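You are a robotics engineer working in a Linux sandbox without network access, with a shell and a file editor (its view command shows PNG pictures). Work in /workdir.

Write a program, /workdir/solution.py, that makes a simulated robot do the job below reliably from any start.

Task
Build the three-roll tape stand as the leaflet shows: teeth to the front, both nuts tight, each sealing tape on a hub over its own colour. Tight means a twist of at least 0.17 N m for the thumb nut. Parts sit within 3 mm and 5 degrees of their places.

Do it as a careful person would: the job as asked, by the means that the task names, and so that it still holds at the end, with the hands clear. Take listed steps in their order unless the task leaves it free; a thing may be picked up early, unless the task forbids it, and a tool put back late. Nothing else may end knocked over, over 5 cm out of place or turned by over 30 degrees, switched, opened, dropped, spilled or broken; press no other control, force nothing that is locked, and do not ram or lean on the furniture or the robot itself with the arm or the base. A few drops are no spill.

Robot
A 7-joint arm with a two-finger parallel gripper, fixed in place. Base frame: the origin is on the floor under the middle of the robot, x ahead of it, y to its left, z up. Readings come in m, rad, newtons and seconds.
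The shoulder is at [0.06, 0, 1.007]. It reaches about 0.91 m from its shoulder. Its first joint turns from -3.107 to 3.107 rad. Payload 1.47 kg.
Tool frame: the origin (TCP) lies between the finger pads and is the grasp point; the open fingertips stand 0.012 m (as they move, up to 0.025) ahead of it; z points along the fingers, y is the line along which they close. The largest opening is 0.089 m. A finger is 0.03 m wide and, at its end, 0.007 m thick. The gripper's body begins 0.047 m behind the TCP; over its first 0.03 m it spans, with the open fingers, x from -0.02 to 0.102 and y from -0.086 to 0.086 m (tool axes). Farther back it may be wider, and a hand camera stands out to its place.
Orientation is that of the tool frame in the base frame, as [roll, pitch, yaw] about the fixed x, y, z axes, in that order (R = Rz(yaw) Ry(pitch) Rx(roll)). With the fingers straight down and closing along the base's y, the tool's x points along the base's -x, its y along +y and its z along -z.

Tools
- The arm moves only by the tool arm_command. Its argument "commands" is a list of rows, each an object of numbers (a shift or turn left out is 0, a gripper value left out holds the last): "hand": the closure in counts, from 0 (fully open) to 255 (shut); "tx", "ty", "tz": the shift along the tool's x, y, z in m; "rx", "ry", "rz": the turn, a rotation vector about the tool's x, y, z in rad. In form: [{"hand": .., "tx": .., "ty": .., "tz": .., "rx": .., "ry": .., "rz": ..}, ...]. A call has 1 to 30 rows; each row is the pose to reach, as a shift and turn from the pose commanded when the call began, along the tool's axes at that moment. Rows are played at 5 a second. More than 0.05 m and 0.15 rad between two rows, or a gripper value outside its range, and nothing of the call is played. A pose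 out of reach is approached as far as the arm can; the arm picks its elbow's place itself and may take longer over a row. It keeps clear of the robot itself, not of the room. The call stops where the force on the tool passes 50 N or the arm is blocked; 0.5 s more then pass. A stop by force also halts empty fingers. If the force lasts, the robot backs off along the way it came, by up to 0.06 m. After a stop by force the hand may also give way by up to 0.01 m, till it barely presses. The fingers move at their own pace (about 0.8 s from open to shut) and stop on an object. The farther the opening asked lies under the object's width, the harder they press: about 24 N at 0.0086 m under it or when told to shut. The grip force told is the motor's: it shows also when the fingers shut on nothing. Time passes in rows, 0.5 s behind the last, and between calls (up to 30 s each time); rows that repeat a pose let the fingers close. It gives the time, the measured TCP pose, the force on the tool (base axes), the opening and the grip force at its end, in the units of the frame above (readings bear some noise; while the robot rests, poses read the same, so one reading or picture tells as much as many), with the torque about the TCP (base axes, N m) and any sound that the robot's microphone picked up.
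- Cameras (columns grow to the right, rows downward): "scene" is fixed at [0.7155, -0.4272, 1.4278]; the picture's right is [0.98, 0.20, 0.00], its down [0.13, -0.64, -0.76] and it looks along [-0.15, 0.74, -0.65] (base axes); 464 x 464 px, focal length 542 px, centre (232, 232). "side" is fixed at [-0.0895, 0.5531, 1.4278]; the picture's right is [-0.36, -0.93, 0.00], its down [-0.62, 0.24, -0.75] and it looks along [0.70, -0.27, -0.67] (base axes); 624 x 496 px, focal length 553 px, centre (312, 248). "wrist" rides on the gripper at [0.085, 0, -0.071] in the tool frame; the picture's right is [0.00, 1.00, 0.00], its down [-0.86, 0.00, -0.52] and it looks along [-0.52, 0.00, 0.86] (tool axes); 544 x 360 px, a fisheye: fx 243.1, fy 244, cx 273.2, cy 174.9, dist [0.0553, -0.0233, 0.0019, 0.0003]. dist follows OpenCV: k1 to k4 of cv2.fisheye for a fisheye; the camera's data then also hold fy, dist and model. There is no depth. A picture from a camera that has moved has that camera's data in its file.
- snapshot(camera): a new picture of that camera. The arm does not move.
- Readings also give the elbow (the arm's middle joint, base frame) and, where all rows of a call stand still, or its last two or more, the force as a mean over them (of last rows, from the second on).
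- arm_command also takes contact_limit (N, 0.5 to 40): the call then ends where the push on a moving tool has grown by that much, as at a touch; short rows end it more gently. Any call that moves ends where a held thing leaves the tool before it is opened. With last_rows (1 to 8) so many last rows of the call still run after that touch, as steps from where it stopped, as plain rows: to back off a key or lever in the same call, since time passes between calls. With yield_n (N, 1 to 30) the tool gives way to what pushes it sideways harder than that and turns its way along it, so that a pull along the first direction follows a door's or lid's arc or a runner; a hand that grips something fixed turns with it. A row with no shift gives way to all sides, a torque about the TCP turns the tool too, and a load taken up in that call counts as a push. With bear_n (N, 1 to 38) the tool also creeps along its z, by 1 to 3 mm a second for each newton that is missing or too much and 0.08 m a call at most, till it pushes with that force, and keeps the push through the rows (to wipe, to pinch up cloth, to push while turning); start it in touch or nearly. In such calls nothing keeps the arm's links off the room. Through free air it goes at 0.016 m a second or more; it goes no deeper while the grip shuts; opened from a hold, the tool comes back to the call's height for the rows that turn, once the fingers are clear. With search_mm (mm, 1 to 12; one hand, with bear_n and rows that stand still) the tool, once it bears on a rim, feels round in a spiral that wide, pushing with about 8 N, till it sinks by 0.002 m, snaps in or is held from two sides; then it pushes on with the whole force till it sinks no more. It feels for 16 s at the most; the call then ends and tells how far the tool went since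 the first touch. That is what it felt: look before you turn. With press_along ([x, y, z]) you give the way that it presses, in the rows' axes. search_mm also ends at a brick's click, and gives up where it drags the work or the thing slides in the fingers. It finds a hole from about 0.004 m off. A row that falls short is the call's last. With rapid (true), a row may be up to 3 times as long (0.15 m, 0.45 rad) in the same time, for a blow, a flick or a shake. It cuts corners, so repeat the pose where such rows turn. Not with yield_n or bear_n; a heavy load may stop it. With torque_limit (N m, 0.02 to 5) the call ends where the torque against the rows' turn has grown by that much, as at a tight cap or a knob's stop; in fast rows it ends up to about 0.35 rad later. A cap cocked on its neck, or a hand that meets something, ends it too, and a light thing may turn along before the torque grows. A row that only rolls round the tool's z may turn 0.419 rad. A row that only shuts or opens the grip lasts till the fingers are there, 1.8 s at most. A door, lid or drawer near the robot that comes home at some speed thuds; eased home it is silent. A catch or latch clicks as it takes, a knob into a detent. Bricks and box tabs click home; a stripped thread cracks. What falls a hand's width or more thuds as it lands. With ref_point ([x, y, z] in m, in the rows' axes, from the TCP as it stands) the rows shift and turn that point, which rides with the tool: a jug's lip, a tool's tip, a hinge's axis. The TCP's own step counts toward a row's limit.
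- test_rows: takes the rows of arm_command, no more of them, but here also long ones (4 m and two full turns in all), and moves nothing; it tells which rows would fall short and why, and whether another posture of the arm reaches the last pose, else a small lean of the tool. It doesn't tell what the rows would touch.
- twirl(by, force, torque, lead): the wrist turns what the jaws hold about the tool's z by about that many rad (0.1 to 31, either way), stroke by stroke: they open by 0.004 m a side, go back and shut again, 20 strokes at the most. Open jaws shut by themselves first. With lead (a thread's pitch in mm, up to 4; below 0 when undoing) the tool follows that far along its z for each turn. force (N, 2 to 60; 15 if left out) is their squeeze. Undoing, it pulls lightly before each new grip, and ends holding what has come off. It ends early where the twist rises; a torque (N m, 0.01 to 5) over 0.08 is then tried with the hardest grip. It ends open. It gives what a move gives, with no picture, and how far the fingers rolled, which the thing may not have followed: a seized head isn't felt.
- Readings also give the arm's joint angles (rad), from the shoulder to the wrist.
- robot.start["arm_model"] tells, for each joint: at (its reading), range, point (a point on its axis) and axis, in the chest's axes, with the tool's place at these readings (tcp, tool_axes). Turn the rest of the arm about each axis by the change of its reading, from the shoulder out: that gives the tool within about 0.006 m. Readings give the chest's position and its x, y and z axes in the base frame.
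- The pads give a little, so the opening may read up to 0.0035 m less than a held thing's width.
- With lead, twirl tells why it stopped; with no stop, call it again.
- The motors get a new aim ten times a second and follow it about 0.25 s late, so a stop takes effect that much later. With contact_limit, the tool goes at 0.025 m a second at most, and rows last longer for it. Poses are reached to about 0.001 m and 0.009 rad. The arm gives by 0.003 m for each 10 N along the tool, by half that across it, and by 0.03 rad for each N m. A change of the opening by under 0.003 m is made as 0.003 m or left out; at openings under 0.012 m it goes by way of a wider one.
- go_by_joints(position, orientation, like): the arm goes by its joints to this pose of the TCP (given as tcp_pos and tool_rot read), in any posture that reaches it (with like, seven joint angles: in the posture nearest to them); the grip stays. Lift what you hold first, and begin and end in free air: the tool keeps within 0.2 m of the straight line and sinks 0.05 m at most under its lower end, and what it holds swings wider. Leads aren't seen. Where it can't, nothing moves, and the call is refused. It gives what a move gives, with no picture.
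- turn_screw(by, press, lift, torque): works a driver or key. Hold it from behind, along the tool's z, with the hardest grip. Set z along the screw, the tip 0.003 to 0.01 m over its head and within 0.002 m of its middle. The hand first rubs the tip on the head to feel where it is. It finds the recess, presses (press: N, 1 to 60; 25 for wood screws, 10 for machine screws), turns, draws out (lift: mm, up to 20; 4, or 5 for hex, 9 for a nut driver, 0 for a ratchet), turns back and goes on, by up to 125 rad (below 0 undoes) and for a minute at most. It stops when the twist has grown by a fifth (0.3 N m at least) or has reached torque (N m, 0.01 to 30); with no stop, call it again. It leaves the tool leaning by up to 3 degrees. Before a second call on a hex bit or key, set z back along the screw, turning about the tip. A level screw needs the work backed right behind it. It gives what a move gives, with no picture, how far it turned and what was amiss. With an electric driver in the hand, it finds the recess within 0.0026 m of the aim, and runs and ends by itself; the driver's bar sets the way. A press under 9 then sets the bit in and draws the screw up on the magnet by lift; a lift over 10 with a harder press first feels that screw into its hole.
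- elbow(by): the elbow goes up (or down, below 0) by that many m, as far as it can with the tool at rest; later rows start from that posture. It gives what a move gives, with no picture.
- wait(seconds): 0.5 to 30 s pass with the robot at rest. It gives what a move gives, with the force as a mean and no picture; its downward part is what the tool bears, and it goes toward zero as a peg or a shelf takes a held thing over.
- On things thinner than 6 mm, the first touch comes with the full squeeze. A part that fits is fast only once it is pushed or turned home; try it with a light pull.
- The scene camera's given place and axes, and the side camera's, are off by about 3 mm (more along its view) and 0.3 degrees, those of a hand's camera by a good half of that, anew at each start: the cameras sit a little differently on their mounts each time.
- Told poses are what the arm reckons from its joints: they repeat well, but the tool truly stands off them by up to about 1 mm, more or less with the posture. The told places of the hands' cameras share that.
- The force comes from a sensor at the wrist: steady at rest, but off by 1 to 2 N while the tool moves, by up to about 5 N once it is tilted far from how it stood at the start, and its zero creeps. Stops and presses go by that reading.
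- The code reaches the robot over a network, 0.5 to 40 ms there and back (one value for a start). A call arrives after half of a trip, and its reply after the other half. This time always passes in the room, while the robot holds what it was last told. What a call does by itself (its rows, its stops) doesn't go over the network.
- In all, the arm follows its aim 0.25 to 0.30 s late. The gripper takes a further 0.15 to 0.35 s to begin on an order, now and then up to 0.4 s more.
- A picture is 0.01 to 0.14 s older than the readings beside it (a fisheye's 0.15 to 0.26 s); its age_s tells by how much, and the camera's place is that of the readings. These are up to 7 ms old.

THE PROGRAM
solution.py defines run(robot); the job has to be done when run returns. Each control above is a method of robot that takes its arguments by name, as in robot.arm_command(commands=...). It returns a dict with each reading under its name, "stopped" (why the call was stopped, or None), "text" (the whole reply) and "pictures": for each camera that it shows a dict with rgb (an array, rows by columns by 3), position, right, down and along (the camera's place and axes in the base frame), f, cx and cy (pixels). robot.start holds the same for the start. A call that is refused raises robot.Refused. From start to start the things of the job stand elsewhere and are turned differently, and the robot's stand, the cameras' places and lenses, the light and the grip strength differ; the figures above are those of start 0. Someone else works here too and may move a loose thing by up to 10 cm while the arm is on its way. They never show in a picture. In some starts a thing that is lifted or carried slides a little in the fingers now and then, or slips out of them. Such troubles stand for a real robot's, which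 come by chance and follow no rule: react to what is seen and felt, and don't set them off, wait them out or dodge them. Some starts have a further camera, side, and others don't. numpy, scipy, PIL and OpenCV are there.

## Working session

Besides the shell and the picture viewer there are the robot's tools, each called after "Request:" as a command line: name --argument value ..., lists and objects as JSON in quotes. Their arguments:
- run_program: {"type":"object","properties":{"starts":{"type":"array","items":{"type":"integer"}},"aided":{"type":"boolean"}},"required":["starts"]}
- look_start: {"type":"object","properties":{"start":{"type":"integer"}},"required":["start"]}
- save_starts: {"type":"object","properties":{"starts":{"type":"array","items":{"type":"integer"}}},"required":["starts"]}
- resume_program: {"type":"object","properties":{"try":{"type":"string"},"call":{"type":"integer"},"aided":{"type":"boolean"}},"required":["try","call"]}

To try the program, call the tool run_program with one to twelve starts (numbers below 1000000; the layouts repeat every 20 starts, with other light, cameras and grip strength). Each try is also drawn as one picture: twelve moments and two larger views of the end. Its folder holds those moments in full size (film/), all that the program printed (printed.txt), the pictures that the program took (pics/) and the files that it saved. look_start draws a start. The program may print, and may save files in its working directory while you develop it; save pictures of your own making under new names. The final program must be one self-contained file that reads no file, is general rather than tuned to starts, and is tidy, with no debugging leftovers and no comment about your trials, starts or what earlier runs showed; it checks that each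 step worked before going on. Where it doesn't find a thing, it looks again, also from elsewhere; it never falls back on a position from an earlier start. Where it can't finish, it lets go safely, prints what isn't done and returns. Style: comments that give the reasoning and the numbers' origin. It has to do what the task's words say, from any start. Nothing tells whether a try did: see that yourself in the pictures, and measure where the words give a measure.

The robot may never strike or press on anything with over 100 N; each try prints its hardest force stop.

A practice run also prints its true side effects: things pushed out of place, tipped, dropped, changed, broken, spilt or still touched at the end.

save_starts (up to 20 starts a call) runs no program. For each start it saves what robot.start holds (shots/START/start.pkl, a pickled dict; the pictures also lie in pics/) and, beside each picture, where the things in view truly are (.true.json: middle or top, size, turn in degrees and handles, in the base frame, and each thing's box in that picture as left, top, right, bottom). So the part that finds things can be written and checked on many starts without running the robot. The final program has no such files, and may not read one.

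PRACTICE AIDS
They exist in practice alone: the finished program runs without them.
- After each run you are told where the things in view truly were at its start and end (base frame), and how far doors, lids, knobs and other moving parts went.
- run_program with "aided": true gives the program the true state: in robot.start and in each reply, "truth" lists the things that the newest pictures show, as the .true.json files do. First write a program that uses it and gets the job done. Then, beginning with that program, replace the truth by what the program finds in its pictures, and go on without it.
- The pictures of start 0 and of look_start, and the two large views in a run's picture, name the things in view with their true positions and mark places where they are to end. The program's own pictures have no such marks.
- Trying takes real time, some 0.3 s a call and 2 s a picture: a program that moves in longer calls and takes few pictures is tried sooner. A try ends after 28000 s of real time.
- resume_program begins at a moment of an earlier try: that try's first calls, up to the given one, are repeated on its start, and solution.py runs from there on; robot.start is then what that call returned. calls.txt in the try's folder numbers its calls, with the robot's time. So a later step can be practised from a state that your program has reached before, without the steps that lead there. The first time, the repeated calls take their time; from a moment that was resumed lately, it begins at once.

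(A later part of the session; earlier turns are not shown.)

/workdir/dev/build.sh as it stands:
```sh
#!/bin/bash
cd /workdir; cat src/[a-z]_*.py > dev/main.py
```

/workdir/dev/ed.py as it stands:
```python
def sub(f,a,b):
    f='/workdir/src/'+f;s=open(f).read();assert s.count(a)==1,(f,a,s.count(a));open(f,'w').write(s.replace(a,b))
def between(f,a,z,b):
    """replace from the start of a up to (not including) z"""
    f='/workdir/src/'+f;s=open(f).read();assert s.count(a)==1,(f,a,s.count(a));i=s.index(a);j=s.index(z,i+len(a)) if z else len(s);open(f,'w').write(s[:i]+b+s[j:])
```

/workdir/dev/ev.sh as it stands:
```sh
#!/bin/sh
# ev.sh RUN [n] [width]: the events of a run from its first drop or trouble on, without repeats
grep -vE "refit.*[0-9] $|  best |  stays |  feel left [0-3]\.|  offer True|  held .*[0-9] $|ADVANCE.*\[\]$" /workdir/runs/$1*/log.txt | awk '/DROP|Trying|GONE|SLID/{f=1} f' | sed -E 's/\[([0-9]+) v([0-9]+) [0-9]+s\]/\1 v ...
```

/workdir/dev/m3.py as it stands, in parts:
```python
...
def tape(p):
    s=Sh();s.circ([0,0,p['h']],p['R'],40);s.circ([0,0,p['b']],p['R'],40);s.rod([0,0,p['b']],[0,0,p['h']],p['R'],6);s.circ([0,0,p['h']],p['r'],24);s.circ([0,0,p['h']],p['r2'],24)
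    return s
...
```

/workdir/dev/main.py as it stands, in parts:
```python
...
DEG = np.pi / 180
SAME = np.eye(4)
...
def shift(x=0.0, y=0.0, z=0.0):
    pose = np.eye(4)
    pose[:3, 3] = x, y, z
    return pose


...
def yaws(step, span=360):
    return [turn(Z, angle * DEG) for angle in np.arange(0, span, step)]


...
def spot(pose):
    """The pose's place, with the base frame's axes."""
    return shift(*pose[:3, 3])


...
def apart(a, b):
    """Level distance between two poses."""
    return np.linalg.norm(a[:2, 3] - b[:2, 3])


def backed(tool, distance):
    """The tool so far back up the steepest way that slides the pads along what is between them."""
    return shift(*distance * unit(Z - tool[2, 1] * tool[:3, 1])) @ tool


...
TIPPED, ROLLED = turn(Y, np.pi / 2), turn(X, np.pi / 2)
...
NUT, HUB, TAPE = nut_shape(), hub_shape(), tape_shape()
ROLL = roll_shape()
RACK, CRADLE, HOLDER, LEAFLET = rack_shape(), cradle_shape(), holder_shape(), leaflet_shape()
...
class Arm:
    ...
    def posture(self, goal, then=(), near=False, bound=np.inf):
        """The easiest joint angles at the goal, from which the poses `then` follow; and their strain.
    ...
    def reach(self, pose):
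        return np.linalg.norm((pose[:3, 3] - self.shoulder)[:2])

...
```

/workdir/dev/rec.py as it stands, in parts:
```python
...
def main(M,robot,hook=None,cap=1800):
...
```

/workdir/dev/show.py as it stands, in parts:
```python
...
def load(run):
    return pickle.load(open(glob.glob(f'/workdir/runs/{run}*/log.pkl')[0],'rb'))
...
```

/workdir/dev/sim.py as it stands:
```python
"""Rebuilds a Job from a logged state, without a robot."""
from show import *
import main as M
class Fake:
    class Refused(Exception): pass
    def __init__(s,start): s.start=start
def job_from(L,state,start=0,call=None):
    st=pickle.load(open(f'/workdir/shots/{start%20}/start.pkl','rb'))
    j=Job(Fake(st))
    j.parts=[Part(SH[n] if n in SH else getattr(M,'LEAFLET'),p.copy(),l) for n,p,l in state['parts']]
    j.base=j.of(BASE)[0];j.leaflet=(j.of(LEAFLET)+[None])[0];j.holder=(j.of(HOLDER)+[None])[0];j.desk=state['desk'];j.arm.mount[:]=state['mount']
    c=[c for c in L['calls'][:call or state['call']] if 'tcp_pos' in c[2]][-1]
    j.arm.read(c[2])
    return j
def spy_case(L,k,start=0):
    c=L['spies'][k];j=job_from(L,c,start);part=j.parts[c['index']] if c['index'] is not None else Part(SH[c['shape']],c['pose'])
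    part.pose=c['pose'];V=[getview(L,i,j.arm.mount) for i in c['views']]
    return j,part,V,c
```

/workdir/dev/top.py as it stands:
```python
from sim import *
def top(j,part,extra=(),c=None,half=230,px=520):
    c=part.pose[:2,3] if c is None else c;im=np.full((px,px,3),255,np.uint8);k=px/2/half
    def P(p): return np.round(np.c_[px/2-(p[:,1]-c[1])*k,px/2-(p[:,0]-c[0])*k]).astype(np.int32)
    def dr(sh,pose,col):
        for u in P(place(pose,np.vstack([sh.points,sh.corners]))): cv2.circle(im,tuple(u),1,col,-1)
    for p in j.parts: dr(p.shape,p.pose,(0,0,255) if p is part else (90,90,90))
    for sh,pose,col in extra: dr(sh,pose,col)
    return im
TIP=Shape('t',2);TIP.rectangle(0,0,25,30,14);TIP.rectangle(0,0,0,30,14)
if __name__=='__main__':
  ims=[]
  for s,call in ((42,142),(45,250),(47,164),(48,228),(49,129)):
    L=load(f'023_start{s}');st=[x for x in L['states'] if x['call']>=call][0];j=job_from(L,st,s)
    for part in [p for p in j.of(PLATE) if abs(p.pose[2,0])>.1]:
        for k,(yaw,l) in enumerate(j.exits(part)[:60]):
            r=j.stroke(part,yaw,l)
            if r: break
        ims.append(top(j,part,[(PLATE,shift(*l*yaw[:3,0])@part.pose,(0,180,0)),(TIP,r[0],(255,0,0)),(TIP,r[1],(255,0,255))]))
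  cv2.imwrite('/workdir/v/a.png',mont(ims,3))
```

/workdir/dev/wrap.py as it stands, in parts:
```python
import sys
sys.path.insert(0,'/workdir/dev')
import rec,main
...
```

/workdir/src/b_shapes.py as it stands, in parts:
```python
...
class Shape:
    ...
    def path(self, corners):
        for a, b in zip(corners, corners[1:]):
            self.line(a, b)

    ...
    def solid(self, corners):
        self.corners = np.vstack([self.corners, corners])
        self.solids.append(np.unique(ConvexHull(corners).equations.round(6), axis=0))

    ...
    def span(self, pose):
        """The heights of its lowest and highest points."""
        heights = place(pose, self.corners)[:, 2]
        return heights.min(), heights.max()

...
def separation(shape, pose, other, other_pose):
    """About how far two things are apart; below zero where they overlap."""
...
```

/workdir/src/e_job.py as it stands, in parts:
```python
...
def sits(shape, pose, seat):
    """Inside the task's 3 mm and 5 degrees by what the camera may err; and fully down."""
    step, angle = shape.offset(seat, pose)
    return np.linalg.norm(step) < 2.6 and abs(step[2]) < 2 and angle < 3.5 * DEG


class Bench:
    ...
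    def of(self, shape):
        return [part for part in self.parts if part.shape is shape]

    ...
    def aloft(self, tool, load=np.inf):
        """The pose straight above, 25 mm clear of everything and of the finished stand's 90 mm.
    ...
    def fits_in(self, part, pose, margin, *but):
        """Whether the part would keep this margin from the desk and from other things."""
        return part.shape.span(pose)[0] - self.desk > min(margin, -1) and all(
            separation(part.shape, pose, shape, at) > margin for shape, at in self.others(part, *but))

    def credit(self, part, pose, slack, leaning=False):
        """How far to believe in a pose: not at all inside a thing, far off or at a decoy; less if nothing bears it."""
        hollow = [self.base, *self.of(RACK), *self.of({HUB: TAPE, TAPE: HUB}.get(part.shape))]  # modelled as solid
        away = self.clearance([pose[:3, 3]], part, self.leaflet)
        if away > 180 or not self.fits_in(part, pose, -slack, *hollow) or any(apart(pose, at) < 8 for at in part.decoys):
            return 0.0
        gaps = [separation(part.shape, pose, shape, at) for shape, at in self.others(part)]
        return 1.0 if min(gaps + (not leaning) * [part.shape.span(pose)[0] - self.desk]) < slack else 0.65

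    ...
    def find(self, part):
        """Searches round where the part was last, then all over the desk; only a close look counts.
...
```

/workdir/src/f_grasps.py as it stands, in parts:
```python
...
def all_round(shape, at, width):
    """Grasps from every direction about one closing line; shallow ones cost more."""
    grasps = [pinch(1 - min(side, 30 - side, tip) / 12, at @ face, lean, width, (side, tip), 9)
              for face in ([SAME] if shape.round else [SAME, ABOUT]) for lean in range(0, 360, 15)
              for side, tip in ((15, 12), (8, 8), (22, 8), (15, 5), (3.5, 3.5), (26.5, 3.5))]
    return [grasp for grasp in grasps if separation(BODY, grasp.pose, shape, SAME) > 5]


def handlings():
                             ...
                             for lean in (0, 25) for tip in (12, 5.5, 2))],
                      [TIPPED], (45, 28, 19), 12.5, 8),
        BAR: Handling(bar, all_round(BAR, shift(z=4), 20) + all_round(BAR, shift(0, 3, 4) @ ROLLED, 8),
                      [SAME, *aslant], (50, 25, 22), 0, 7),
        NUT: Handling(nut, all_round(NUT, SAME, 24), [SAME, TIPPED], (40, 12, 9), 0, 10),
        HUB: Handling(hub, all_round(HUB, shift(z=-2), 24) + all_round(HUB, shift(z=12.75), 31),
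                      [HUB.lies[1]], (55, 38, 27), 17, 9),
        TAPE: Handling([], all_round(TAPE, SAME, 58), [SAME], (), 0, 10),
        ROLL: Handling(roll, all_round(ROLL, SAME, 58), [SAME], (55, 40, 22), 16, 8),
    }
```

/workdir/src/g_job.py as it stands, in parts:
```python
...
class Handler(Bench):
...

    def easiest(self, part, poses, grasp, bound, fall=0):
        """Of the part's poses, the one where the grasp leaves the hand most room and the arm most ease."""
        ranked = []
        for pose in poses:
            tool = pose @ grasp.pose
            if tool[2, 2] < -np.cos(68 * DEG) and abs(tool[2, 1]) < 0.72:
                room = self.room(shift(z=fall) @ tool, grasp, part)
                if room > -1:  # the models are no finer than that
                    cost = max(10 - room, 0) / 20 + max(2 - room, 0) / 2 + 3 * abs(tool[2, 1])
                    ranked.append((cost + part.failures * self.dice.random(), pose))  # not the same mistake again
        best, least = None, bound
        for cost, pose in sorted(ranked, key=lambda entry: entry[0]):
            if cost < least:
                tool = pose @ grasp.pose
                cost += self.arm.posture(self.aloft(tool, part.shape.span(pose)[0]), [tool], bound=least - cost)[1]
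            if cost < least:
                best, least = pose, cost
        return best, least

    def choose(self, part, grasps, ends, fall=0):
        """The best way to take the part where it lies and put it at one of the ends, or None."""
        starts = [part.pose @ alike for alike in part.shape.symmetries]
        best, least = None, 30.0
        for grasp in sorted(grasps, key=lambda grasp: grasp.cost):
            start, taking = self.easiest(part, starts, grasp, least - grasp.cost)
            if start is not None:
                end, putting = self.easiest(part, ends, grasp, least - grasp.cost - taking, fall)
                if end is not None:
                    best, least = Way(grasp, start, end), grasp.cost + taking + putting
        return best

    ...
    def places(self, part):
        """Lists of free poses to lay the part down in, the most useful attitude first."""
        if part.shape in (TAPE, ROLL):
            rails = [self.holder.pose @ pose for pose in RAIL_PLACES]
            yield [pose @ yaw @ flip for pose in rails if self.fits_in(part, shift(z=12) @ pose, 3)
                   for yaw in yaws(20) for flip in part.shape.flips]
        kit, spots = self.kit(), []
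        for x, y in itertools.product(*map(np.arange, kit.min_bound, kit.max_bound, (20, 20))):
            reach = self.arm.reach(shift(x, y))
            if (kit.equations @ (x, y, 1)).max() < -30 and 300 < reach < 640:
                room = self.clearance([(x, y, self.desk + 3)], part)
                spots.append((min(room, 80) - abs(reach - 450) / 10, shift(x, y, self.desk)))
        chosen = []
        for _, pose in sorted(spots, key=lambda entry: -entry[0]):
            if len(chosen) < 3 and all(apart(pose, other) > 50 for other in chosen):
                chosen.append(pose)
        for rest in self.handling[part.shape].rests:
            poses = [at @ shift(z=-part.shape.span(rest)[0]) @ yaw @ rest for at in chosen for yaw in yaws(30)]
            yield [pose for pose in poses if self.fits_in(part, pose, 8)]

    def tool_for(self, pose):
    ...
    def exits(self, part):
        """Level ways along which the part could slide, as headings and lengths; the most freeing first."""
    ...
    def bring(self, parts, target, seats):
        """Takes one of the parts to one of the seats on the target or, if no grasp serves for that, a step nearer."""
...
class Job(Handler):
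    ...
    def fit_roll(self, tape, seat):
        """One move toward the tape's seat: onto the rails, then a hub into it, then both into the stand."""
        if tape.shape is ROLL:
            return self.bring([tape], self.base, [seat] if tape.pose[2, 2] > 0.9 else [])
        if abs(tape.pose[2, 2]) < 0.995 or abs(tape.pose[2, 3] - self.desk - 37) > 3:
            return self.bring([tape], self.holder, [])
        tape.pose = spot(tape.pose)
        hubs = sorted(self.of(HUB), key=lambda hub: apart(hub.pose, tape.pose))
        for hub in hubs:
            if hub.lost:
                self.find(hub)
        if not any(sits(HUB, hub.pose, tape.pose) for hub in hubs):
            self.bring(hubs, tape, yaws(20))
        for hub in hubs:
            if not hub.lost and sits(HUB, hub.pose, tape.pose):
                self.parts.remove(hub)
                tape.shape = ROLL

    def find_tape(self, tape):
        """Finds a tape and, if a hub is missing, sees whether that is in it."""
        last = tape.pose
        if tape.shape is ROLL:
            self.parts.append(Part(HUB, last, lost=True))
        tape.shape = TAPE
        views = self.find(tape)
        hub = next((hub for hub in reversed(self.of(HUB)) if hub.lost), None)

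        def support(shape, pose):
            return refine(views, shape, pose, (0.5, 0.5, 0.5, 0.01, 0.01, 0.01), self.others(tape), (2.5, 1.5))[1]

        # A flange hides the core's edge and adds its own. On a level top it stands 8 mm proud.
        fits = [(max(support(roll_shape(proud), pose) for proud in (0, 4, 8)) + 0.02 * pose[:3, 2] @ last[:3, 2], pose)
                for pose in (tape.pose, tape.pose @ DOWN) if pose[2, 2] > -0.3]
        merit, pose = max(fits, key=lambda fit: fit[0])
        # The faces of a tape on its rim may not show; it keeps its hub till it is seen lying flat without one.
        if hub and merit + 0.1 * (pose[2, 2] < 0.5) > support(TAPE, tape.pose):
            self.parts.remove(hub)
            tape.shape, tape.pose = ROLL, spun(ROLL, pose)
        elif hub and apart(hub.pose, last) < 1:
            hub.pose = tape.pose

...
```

View /workdir/v/a.png

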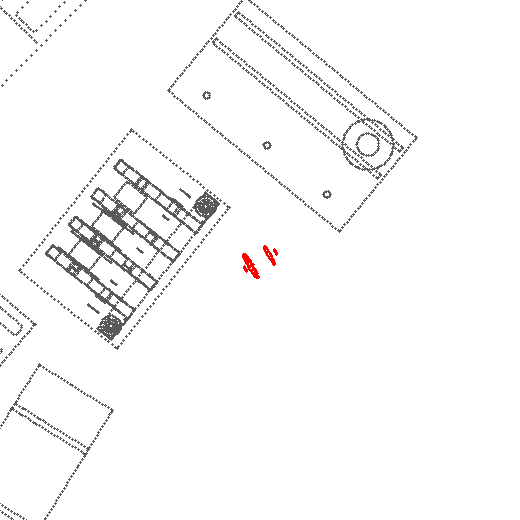

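```bash
cd /workdir/dev && cat > /tmp/e1.py <<'EOF'
import sys; sys.path.insert(0,'/workdir/dev')
from ed import *
between('g_job.py','    def easiest(self','    def choose(self','''    def roomy(self, part, poses, grasp, fall=0):
        """Those of the part's poses where the hand has room for this grasp, each with a cost for how tight it is."""
        for pose in poses:
            tool = pose @ grasp.pose
            if tool[2, 2] < -np.cos(68 * DEG) and abs(tool[2, 1]) < 0.72:
                room = self.room(shift(z=fall) @ tool, grasp, part)
                if room > -1:  # the models are no finer than that
                    cost = max(10 - room, 0) / 20 + max(2 - room, 0) / 2 + 3 * abs(tool[2, 1])
                    yield cost + part.failures * self.dice.random(), pose  # not the same mistake again

    def easiest(self, part, poses, grasp, bound, fall=0):
        """Of the part's poses, the one where the grasp leaves the hand most room and the arm most ease."""
        best, least = None, bound
        for cost, pose in sorted(self.roomy(part, poses, grasp, fall), key=lambda entry: entry[0]):
            if cost < least:
                tool = pose @ grasp.pose
                cost += self.arm.posture(self.aloft(tool, part.shape.span(pose)[0]), [tool], bound=least - cost)[1]
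            if cost < least:
                best, least = pose, cost
        return best, least

    def handy(self, part, pose):
        """Whether a grasp that serves at the part's seat could easily take it from this pose."""
        starts = [pose @ alike for alike in part.shape.symmetries]
        return any(self.easiest(part, starts, grasp, 3.0)[0] is not None for grasp in self.handling[part.shape].fitting)

''')
sub('g_job.py','''            yield [pose for pose in poses if self.fits_in(part, pose, 8)]
''','''            poses = [pose for pose in poses if self.fits_in(part, pose, 8)]
            yield [pose for pose in poses if self.handy(part, pose)]
            yield poses
''')
sub('e_job.py','''        hollow = [self.base, *self.of(RACK), *self.of({HUB: TAPE, TAPE: HUB}.get(part.shape))]  # modelled as solid
''','''        # Slots and cores are modelled as solid. A hub is never sought in a tape, whose bright core looks like one.
        hollow = [self.base, *self.of(RACK), *(part.shape is TAPE) * self.of(HUB)]
''')
between('g_job.py','''        tape.pose = spot(tape.pose)
        hubs = sorted(''','    def find_tape(self','''        hubs = sorted(self.of(HUB), key=lambda hub: apart(hub.pose, tape.pose))
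        lost = next((hub for hub in hubs if hub.lost), None)
        if lost:
            self.find_tape(tape)
            return tape.shape is TAPE and self.find(lost)
        tape.pose = spot(tape.pose)
        self.bring(hubs, tape, yaws(20))
        for hub in hubs:
            if not hub.lost and sits(HUB, hub.pose, tape.pose):
                self.parts.remove(hub)
                tape.shape = ROLL

''')
EOF
python3 /tmp/e1.py && sh build.sh && cat > t22.py <<'EOF'
from sim import *
from top import top
import time
L=load('029_start50');st=[x for x in L['states'] if x['call']>=870][0];j=job_from(L,st,50);hub=j.of(HUB)[0];tape=j.of(TAPE)[0];tape.pose=spot(tape.pose)
t=time.time()
for ends in j.places(hub):
    print(len(ends),time.time()-t)
    w=j.choose(hub,j.handling[HUB].turning,ends)
    print(w and (w.end[:3,3],w.end[:3,2]),time.time()-t)
    if w: break
hub.pose=w.end
w=j.choose(hub,j.handling[HUB].fitting,[tape.pose@y for y in yaws(20)],17);print(w and w.grasp.cost)
EOF
python3 t22.py; sh ev.sh 029_start56 40; sh ev.sh 029_start59 50
```

```text
15 0.7589802742004395
(array([403.5, 133.3, 743.8]), array([-0.  , -0.99,  0.14])) 3.851590156555176
1.0
Trying again: the thumb nut is not where it was
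360 v60 ADVANCE ['fitting a thumb nut'] ['thumb nut']
376 v63   GONE thumb nut 3 0.03/0.03 [0 0 9 2 0 0] err [-62. -31.  -0.] tilt 0
376 v63 spy 6 r 160 thumb nut [472. 163. 736.] up [-0.0, -0.0, 1.0] 0.69 err [ 0.  1. -1.] tilt 0
377 v63 choose thumb nut ('cost 0.0 w24 lean 0/0 room 2.8', [469.0, 232.0, 808.0], [0.0, 0.0, 1.0])
447 v71   tight True [(6.3, ''), (6.3, ''), (6.3, ''), (6.3, ''), (6.3, ''), (6.3, ''), (0.2, 'twist')] [0.19, 0.25, 0.24, 0.24, 0.21, 0.19,
448 v71 choose roll hub ('cost 0.0 w31 lean 30/30 room 11.8', [627.0, 89.0, 765.0], [0.0, 0.0, 1.0])
476 v76   feel left 14.9 calls 2 [-0.3 -1.3  2.5]
482 v77 choose tape on its hub ('cost 0.6 w58 lean 60/-30 room 1.1', [412.0, 371.0, 789.0], [-1.0, 0.0, 0.0])
REFUSED go_by_joints it found no way there; nothing moved {'position': [0.5446167542227979, 0.18057383174457298, 0.8875764885550934], 'like'
NEWKEY 507 arm_command heard thud
509 v80 DROP tape on its hub f 0.47 [529. 218. 873.]
Trying again: dropped on purpose
527 v83   GONE sealing tape 3 0.07/0.12 [ -5   2   6 -25 -12   0] err [ 12.   9. 132.] tilt 0
527 v83 spy 7 r 160 sealing tape [512. 215. 740.] up [-0.0, 0.0, 1.0] 0.57 err [-0.  1. -2.] tilt 0
527 v83 tape is tape on its hub [512. 215. 740.] [-0.  0.  1.]
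528 v83 choose tape on its hub ('cost 0.9 w58 lean 60/-30 room 0.9', [411.0, 372.0, 789.0], [-1.0, 0.0, 0.0])
557 v88   feel left 14.5 calls 2 [0.1 0.2 1. ]
563 v89 choose roll hub ('cost 0.0 w31 lean 30/30 room 10.3', [689.0, 156.0, 765.0], [0.0, 0.0, 1.0])
592 v94   feel left 14.1 calls 2 [-0.6 -2.2  1.9]
598 v95 choose tape on its hub ('cost 0.0 w58 lean 60/-30 room 3.5', [446.0, 344.0, 790.0], [-1.0, 0.0, 0.0])
REFUSED go_by_joints it found no way there; nothing moved {'position': [0.6018213217198378, 0.2060800006318917, 0.8810216971625764], 'like':
635 v98 DROP tape on its hub f 0.72 [516. 290. 876.]
Trying again: dropped on purpose
653 v101   GONE sealing tape 3 0.16/0.24 [ -3   0   0 121  56   0] err [-35.  44.  92.] tilt 90
653 v101 spy 8 r 160 sealing tape [510. 278. 782.] up [-1.0, 0.0, -0.0] 0.73 err [ 0.  1. -1.] tilt 90
653 v101 tape is tape on its hub [510. 278. 782.] [-1.  0. -0.]
654 v101 choose tape on its hub None
654 v101 choose tape on its hub None
654 v101 RAKE tape on its hub False [510. 278. 782.] [0. 0. 0.]
654 v101 RAKE tape on its hub False [510. 278. 782.] [0. 0. 0.]
Trying again: the tape on its hub can't be taken where it lies
654 v101 ADVANCE ['fitting a roll of tape'] ['tape on its hub']
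669 v104 tape is tape on its hub [510. 278. 782.] [-1. -0.  0.]
670 v104 choose tape on its hub ('cost 0.7 w58 lean -26/60 room 1.4', [689.0, 156.0, 766.0], [0.0, 0.0, 1.0])
Trying again: a pose is out of reach
671 v104 choose tape on its hub ('cost 0.7 w58 lean -26/60 room 1.4', [689.0, 156.0, 766.0], [0.0, 0.0, 1.0])
Trying again: a pose is out of reach
672 v104 choose tape on its hub ('cost 0.7 w58 lean -26/60 room 1.4', [628.0, 89.0, 766.0], [0.0, 0.0, 1.0])
673 v104 choose tape on its hub ('cost 0.7 w58 lean -38/45 room 2.4', [689.0, 156.0, 766.0], [0.0, 0.0, 1.0])
168 v30   held cheek plate [ 0.1  0.8  3.3 -0.5  7.9  0.7] 0.66 w11.9 err [-0.  1. -0.] tilt 0 SLID
175 v31   feel left 10.6 calls 2 [-0.1 -1.1 -0.5]
   STOP 177 arm_command stopped in row 3: it sank and bears again, or is held from two sides; the commanded pose i
184 v32 choose cheek plate ('cost 0.0 w12 lean 0/0 room 20.0', [588.0, 279.0, 743.0], [0.0, 0.0, 1.0])
200 v35   held cheek plate [-0.3  0.1 15.3  3.2 -7.4  1.4] 0.55 w11.9 err [-0. -0. -0.] tilt 1 SLID
220 v38 choose guide rod ('cost 0.0 w8 lean 45/45 room 4.3', [541.0, 325.0, 781.0], [-1.0, 0.0, 0.0])
251 v43   feel left 5.8 calls 2 [ 1.4 -0.2  0. ]
257 v44 choose tear bar ('cost 0.6 w20 lean 0/0 room 12.2', [516.0, 313.0, 787.0], [0.0, 0.0, 1.0])
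292 v50 choose thumb nut ('cost 0.0 w24 lean 0/0 room 3.8', [478.0, 392.0, 808.0], [0.0, 0.0, 1.0])
359 v58   tight True [(6.3, ''), (6.3, ''), (6.3, ''), (6.3, ''), (6.3, ''), (6.3, ''), (0.2, 'twist')] [0.23, 0.22, 0.33, 0.34]
360 v58 choose thumb nut ('cost 0.0 w24 lean 0/0 room 3.9', [554.0, 233.0, 808.0], [0.0, 0.0, 1.0])
428 v66   tight True [(6.3, ''), (6.3, ''), (6.3, ''), (6.3, ''), (6.3, ''), (6.3, ''), (0.0, 'twist')] [0.19, 0.25, 0.24, 0.22, 0.31, 0.32]
429 v66 choose roll hub ('cost 0.0 w31 lean 30/30 room 11.9', [747.0, 162.0, 766.0], [0.0, 0.0, 1.0])
455 v71   feel left 14.4 calls 2 [ 1.1 -0.1 -0.1]
461 v72 choose tape on its hub ('cost 0.6 w58 lean 60/-30 room 0.5', [564.0, 384.0, 788.0], [-1.0, 0.0, 0.0])
482 v75 DROP tape on its hub f 0.40 [674. 250. 871.]
Trying again: dropped on purpose
500 v78   GONE sealing tape 3 0.08/0.12 [ -2  -1   1 -48  74   0] err [  5.  20. 111.] tilt 13
500 v78 spy 6 r 160 sealing tape [656. 244. 760.] up [-0.19, 0.0, 0.98] 0.49 err [ 0.  0. -2.] tilt 13
500 v78 tape is tape on its hub [656. 244. 760.] [-0.2  0.   1. ]
501 v78 choose tape on its hub None
501 v78 choose tape on its hub ('cost 0.3 w58 lean 4/15 room 10.0', [746.0, 161.0, 766.0], [0.0, 0.0, 1.0])
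525 v82 ADVANCE ['fitting a roll of tape'] ['tape on its hub']
541 v85 tape is tape on its hub [746. 161. 766.] [0. 0. 1.]
542 v85 choose tape on its hub ('cost 0.3 w58 lean 60/-30 room 1.9', [564.0, 384.0, 788.0], [-1.0, 0.0, 0.0])
   STOP 555 arm_command stopped in row 5: the held thing left the tool; the commanded pose is now the measured one
Trying again: the arm was stopped: stopped in row 5: the held thing left the tool; the commanded pose is now the measured one
572 v90   GONE sealing tape 3 0.09/0.12 [  0  -1   2  25 -18   0] err [ 3.  3. 96.] tilt 0
572 v90 spy 7 r 160 sealing tape [743. 159. 766.] up [-0.0, 0.0, 1.0] 0.56 err [-0. -0. -1.] tilt 0
572 v90 tape is tape on its hub [743. 159. 766.] [-0.  0.  1.]
573 v90 choose tape on its hub ('cost 0.6 w58 lean 60/-30 room 2.5', [564.0, 384.0, 788.0], [-1.0, 0.0, 0.0])
602 v95   feel left 8.5 calls 2 [-0.1  1.2 -0.2]
608 v96 choose roll hub ('cost 0.0 w31 lean 30/30 room 10.3', [819.0, 216.0, 766.0], [0.0, 0.0, 1.0])
636 v101   feel left 12.9 calls 2 [0.1 0.3 0.3]
642 v102 choose tape on its hub ('cost 0.0 w58 lean 60/-30 room 2.4', [582.0, 345.0, 789.0], [-1.0, 0.0, 0.0])
666 v105 DROP tape on its hub f 0.79 [634. 315. 875.]
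Trying again: dropped on purpose
685 v108   GONE sealing tape 3 0.08/0.12 [  1   0  -1 -59 -31   0] err [ 21. -41.  84.] tilt 90
685 v108 spy 8 r 160 sealing tape [667. 487. 756.] up [-1.0, 0.0, 0.0] 0.61 err [ 0.  1. -2.] tilt 90
699 v111 spy 9 r 100 sealing tape [667. 486. 757.] up [-1.0, -0.0, 0.0] 0.69 err [-0.  0. -1.] tilt 90
699 v111 tape is tape on its hub [667. 486. 757.] [-1.  0. -0.]
700 v111 choose tape on its hub None
700 v111 RAKE tape on its hub False [667. 486. 757.] [0. 0. 0.]
700 v111 RAKE tape on its hub False [667. 486. 757.] [0. 0. 0.]
Trying again: the tape on its hub can't be taken where it lies
700 v111 ADVANCE ['fitting a roll of tape'] ['tape on its hub']
715 v114 tape is tape on its hub [667. 486. 757.] [-1.  0. -0.]
Trying again: the tape on its hub can't be taken where it lies
Not done: fitting a roll of tape, fitting a roll of tape
```

```bash
cd /workdir/dev && cat > /tmp/e2.py <<'EOF'
import sys; sys.path.insert(0,'/workdir/dev')
from ed import *
sub('g_job.py','''                tool = pose @ grasp.pose
                cost += self.arm.posture(self.aloft(tool, part.shape.span(pose)[0]), [tool], bound=least - cost)[1]
''','''                tool = pose @ grasp.pose
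                over = self.aloft(backed(tool, 65), part.shape.span(pose)[0] + 65)
                cost += self.arm.posture(over, [backed(tool, 65), tool], bound=least - cost)[1]
''')
EOF
python3 /tmp/e2.py; sh build.sh; cat > t23.py <<'EOF'
from sim import *
from top import top
import time
L=load('029_start59');st=[x for x in L['states'] if x['call']>=699][0];j=job_from(L,st,59);r=j.of(ROLL);r=[p for p in r if p.pose[1,3]>450][0]
print(r.pose,j.arm.reach(r.pose),j.leaflet.pose[:3,3], separation(ROLL,r.pose,LEAFLET,j.leaflet.pose))
S=[r.pose@a for a in ROLL.symmetries]
R=[(c,g,p) for g in j.handling[ROLL].turning for c,p in j.roomy(r,S,g)]
print(len(R))
for c,g,p in sorted(R,key=lambda t:t[0])[:10]:
    t=p@g.pose;print(c,g.cost,t[:3,3],t[:3,2],t[:3,0],j.arm.posture(t)[1])
print(len(j.exits(r)))
cv2.imwrite('/workdir/v/a.png',top(j,r,half=300))
EOF
python3 t23.py
```

```text
[[ -0.     0.06   1.   666.77]
 [  0.     1.    -0.06 486.23]
 [ -1.     0.    -0.   757.44]
 [  0.     0.     0.     1.  ]] 777.6763783516845 [704.94 477.55 728.68] 0.6168711116920744
48
0.3580260271804107 0.7083333333333333 [645.71 487.47 762.27] [ 0.71 -0.04 -0.71] [ 0.71 -0.04  0.71] 0.1306611346492304
0.36684699351273603 0.7083333333333333 [656.66 486.83 776.56] [ 0.86 -0.05 -0.5 ] [ 0.5  -0.03  0.87] 0.24293764163347564
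0.38498000966161067 0.7083333333333333 [647.68 487.35 767.56] [ 0.5  -0.03 -0.87] [ 0.86 -0.05  0.5 ] 0.03711390031860787
0.3849800096616126 0.7083333333333333 [647.68 487.35 767.56] [ 0.5  -0.03 -0.87] [-0.86  0.05 -0.5 ] 0.037165431189006504
0.3999114407597448 0.7083333333333333 [650.95 487.16 772.17] [ 0.26 -0.02 -0.97] [-0.96  0.06 -0.26] 1.1269365296054208
0.39991144075974655 0.7083333333333333 [650.95 487.16 772.17] [ 0.26 -0.02 -0.97] [ 0.96 -0.06  0.26] 1.1603506163341115
0.41983044932920527 0.7083333333333333 [655.29 486.91 775.77] [-0.  0. -1.] [-1.    0.06  0.  ] inf
0.8638805979760159 0.7083333333333333 [661.63 481.07 777.81] [ 0.72  0.14 -0.68] [ 0.7  -0.22  0.68] 0.28355144122965786
0.8651321865855036 0.7083333333333333 [661.95 486.52 778.53] [ 0.71 -0.04 -0.71] [ 0.71 -0.04  0.71] 0.11870648173680641
0.8891041209610254 0.7083333333333333 [650.72 483.35 771.67] [ 0.27  0.23 -0.93] [-0.96  0.12 -0.25] 0.005834054586469078
136
```

View /workdir/v/a.png

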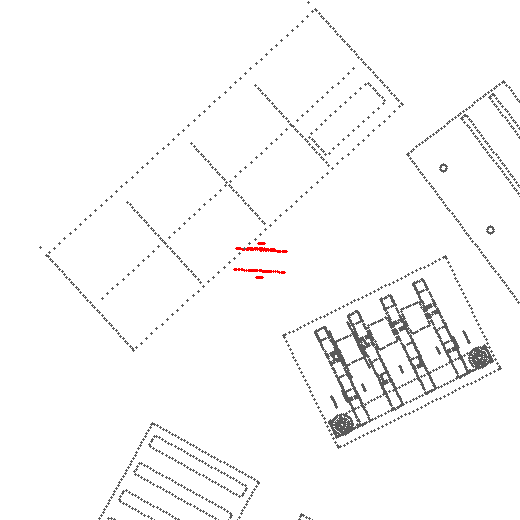

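```bash
cd /workdir/dev && python3 - <<'EOF'
import sys; sys.path.insert(0,'/workdir/dev')
from ed import *
sub('f_grasps.py','all_round(ROLL, SAME, 58), [SAME], (55, 40, 22)','all_round(ROLL, SAME, 58), [SAME, TIPPED], (55, 40, 22)')
EOF
sh build.sh; cat > t23.py <<'EOF'
from sim import *
import time
L=load('029_start59');st=[x for x in L['states'] if x['call']>=699][0];j=job_from(L,st,59);r=j.of(ROLL);r=[p for p in r if p.pose[1,3]>450][0]
t=time.time()
for k in range(2):
  for ends in j.places(r):
    w=j.choose(r,j.handling[ROLL].turning,ends)
    print(len(ends),w and (w.end[:3,3],w.end[:3,2]),time.time()-t)
    if w: break
  r.pose=w.end
EOF
python3 t23.py
cat > /workdir/solution.py <<'EOF'
import sys
sys.path.insert(0,'/workdir/dev')
import rec,main,drops
def run(robot): rec.main(main,robot,cap=2700)
EOF
```

```text
36 None 1.997023105621338
36 None 24.166577577590942
36 None 26.214410543441772
26 (array([392.85, 311.05, 758.11]), array([-0.5 ,  0.87,  0.  ])) 29.683891773223877
36 (array([746.72, 161.37, 766.38]), array([0., 0., 1.])) 32.440497398376465
```

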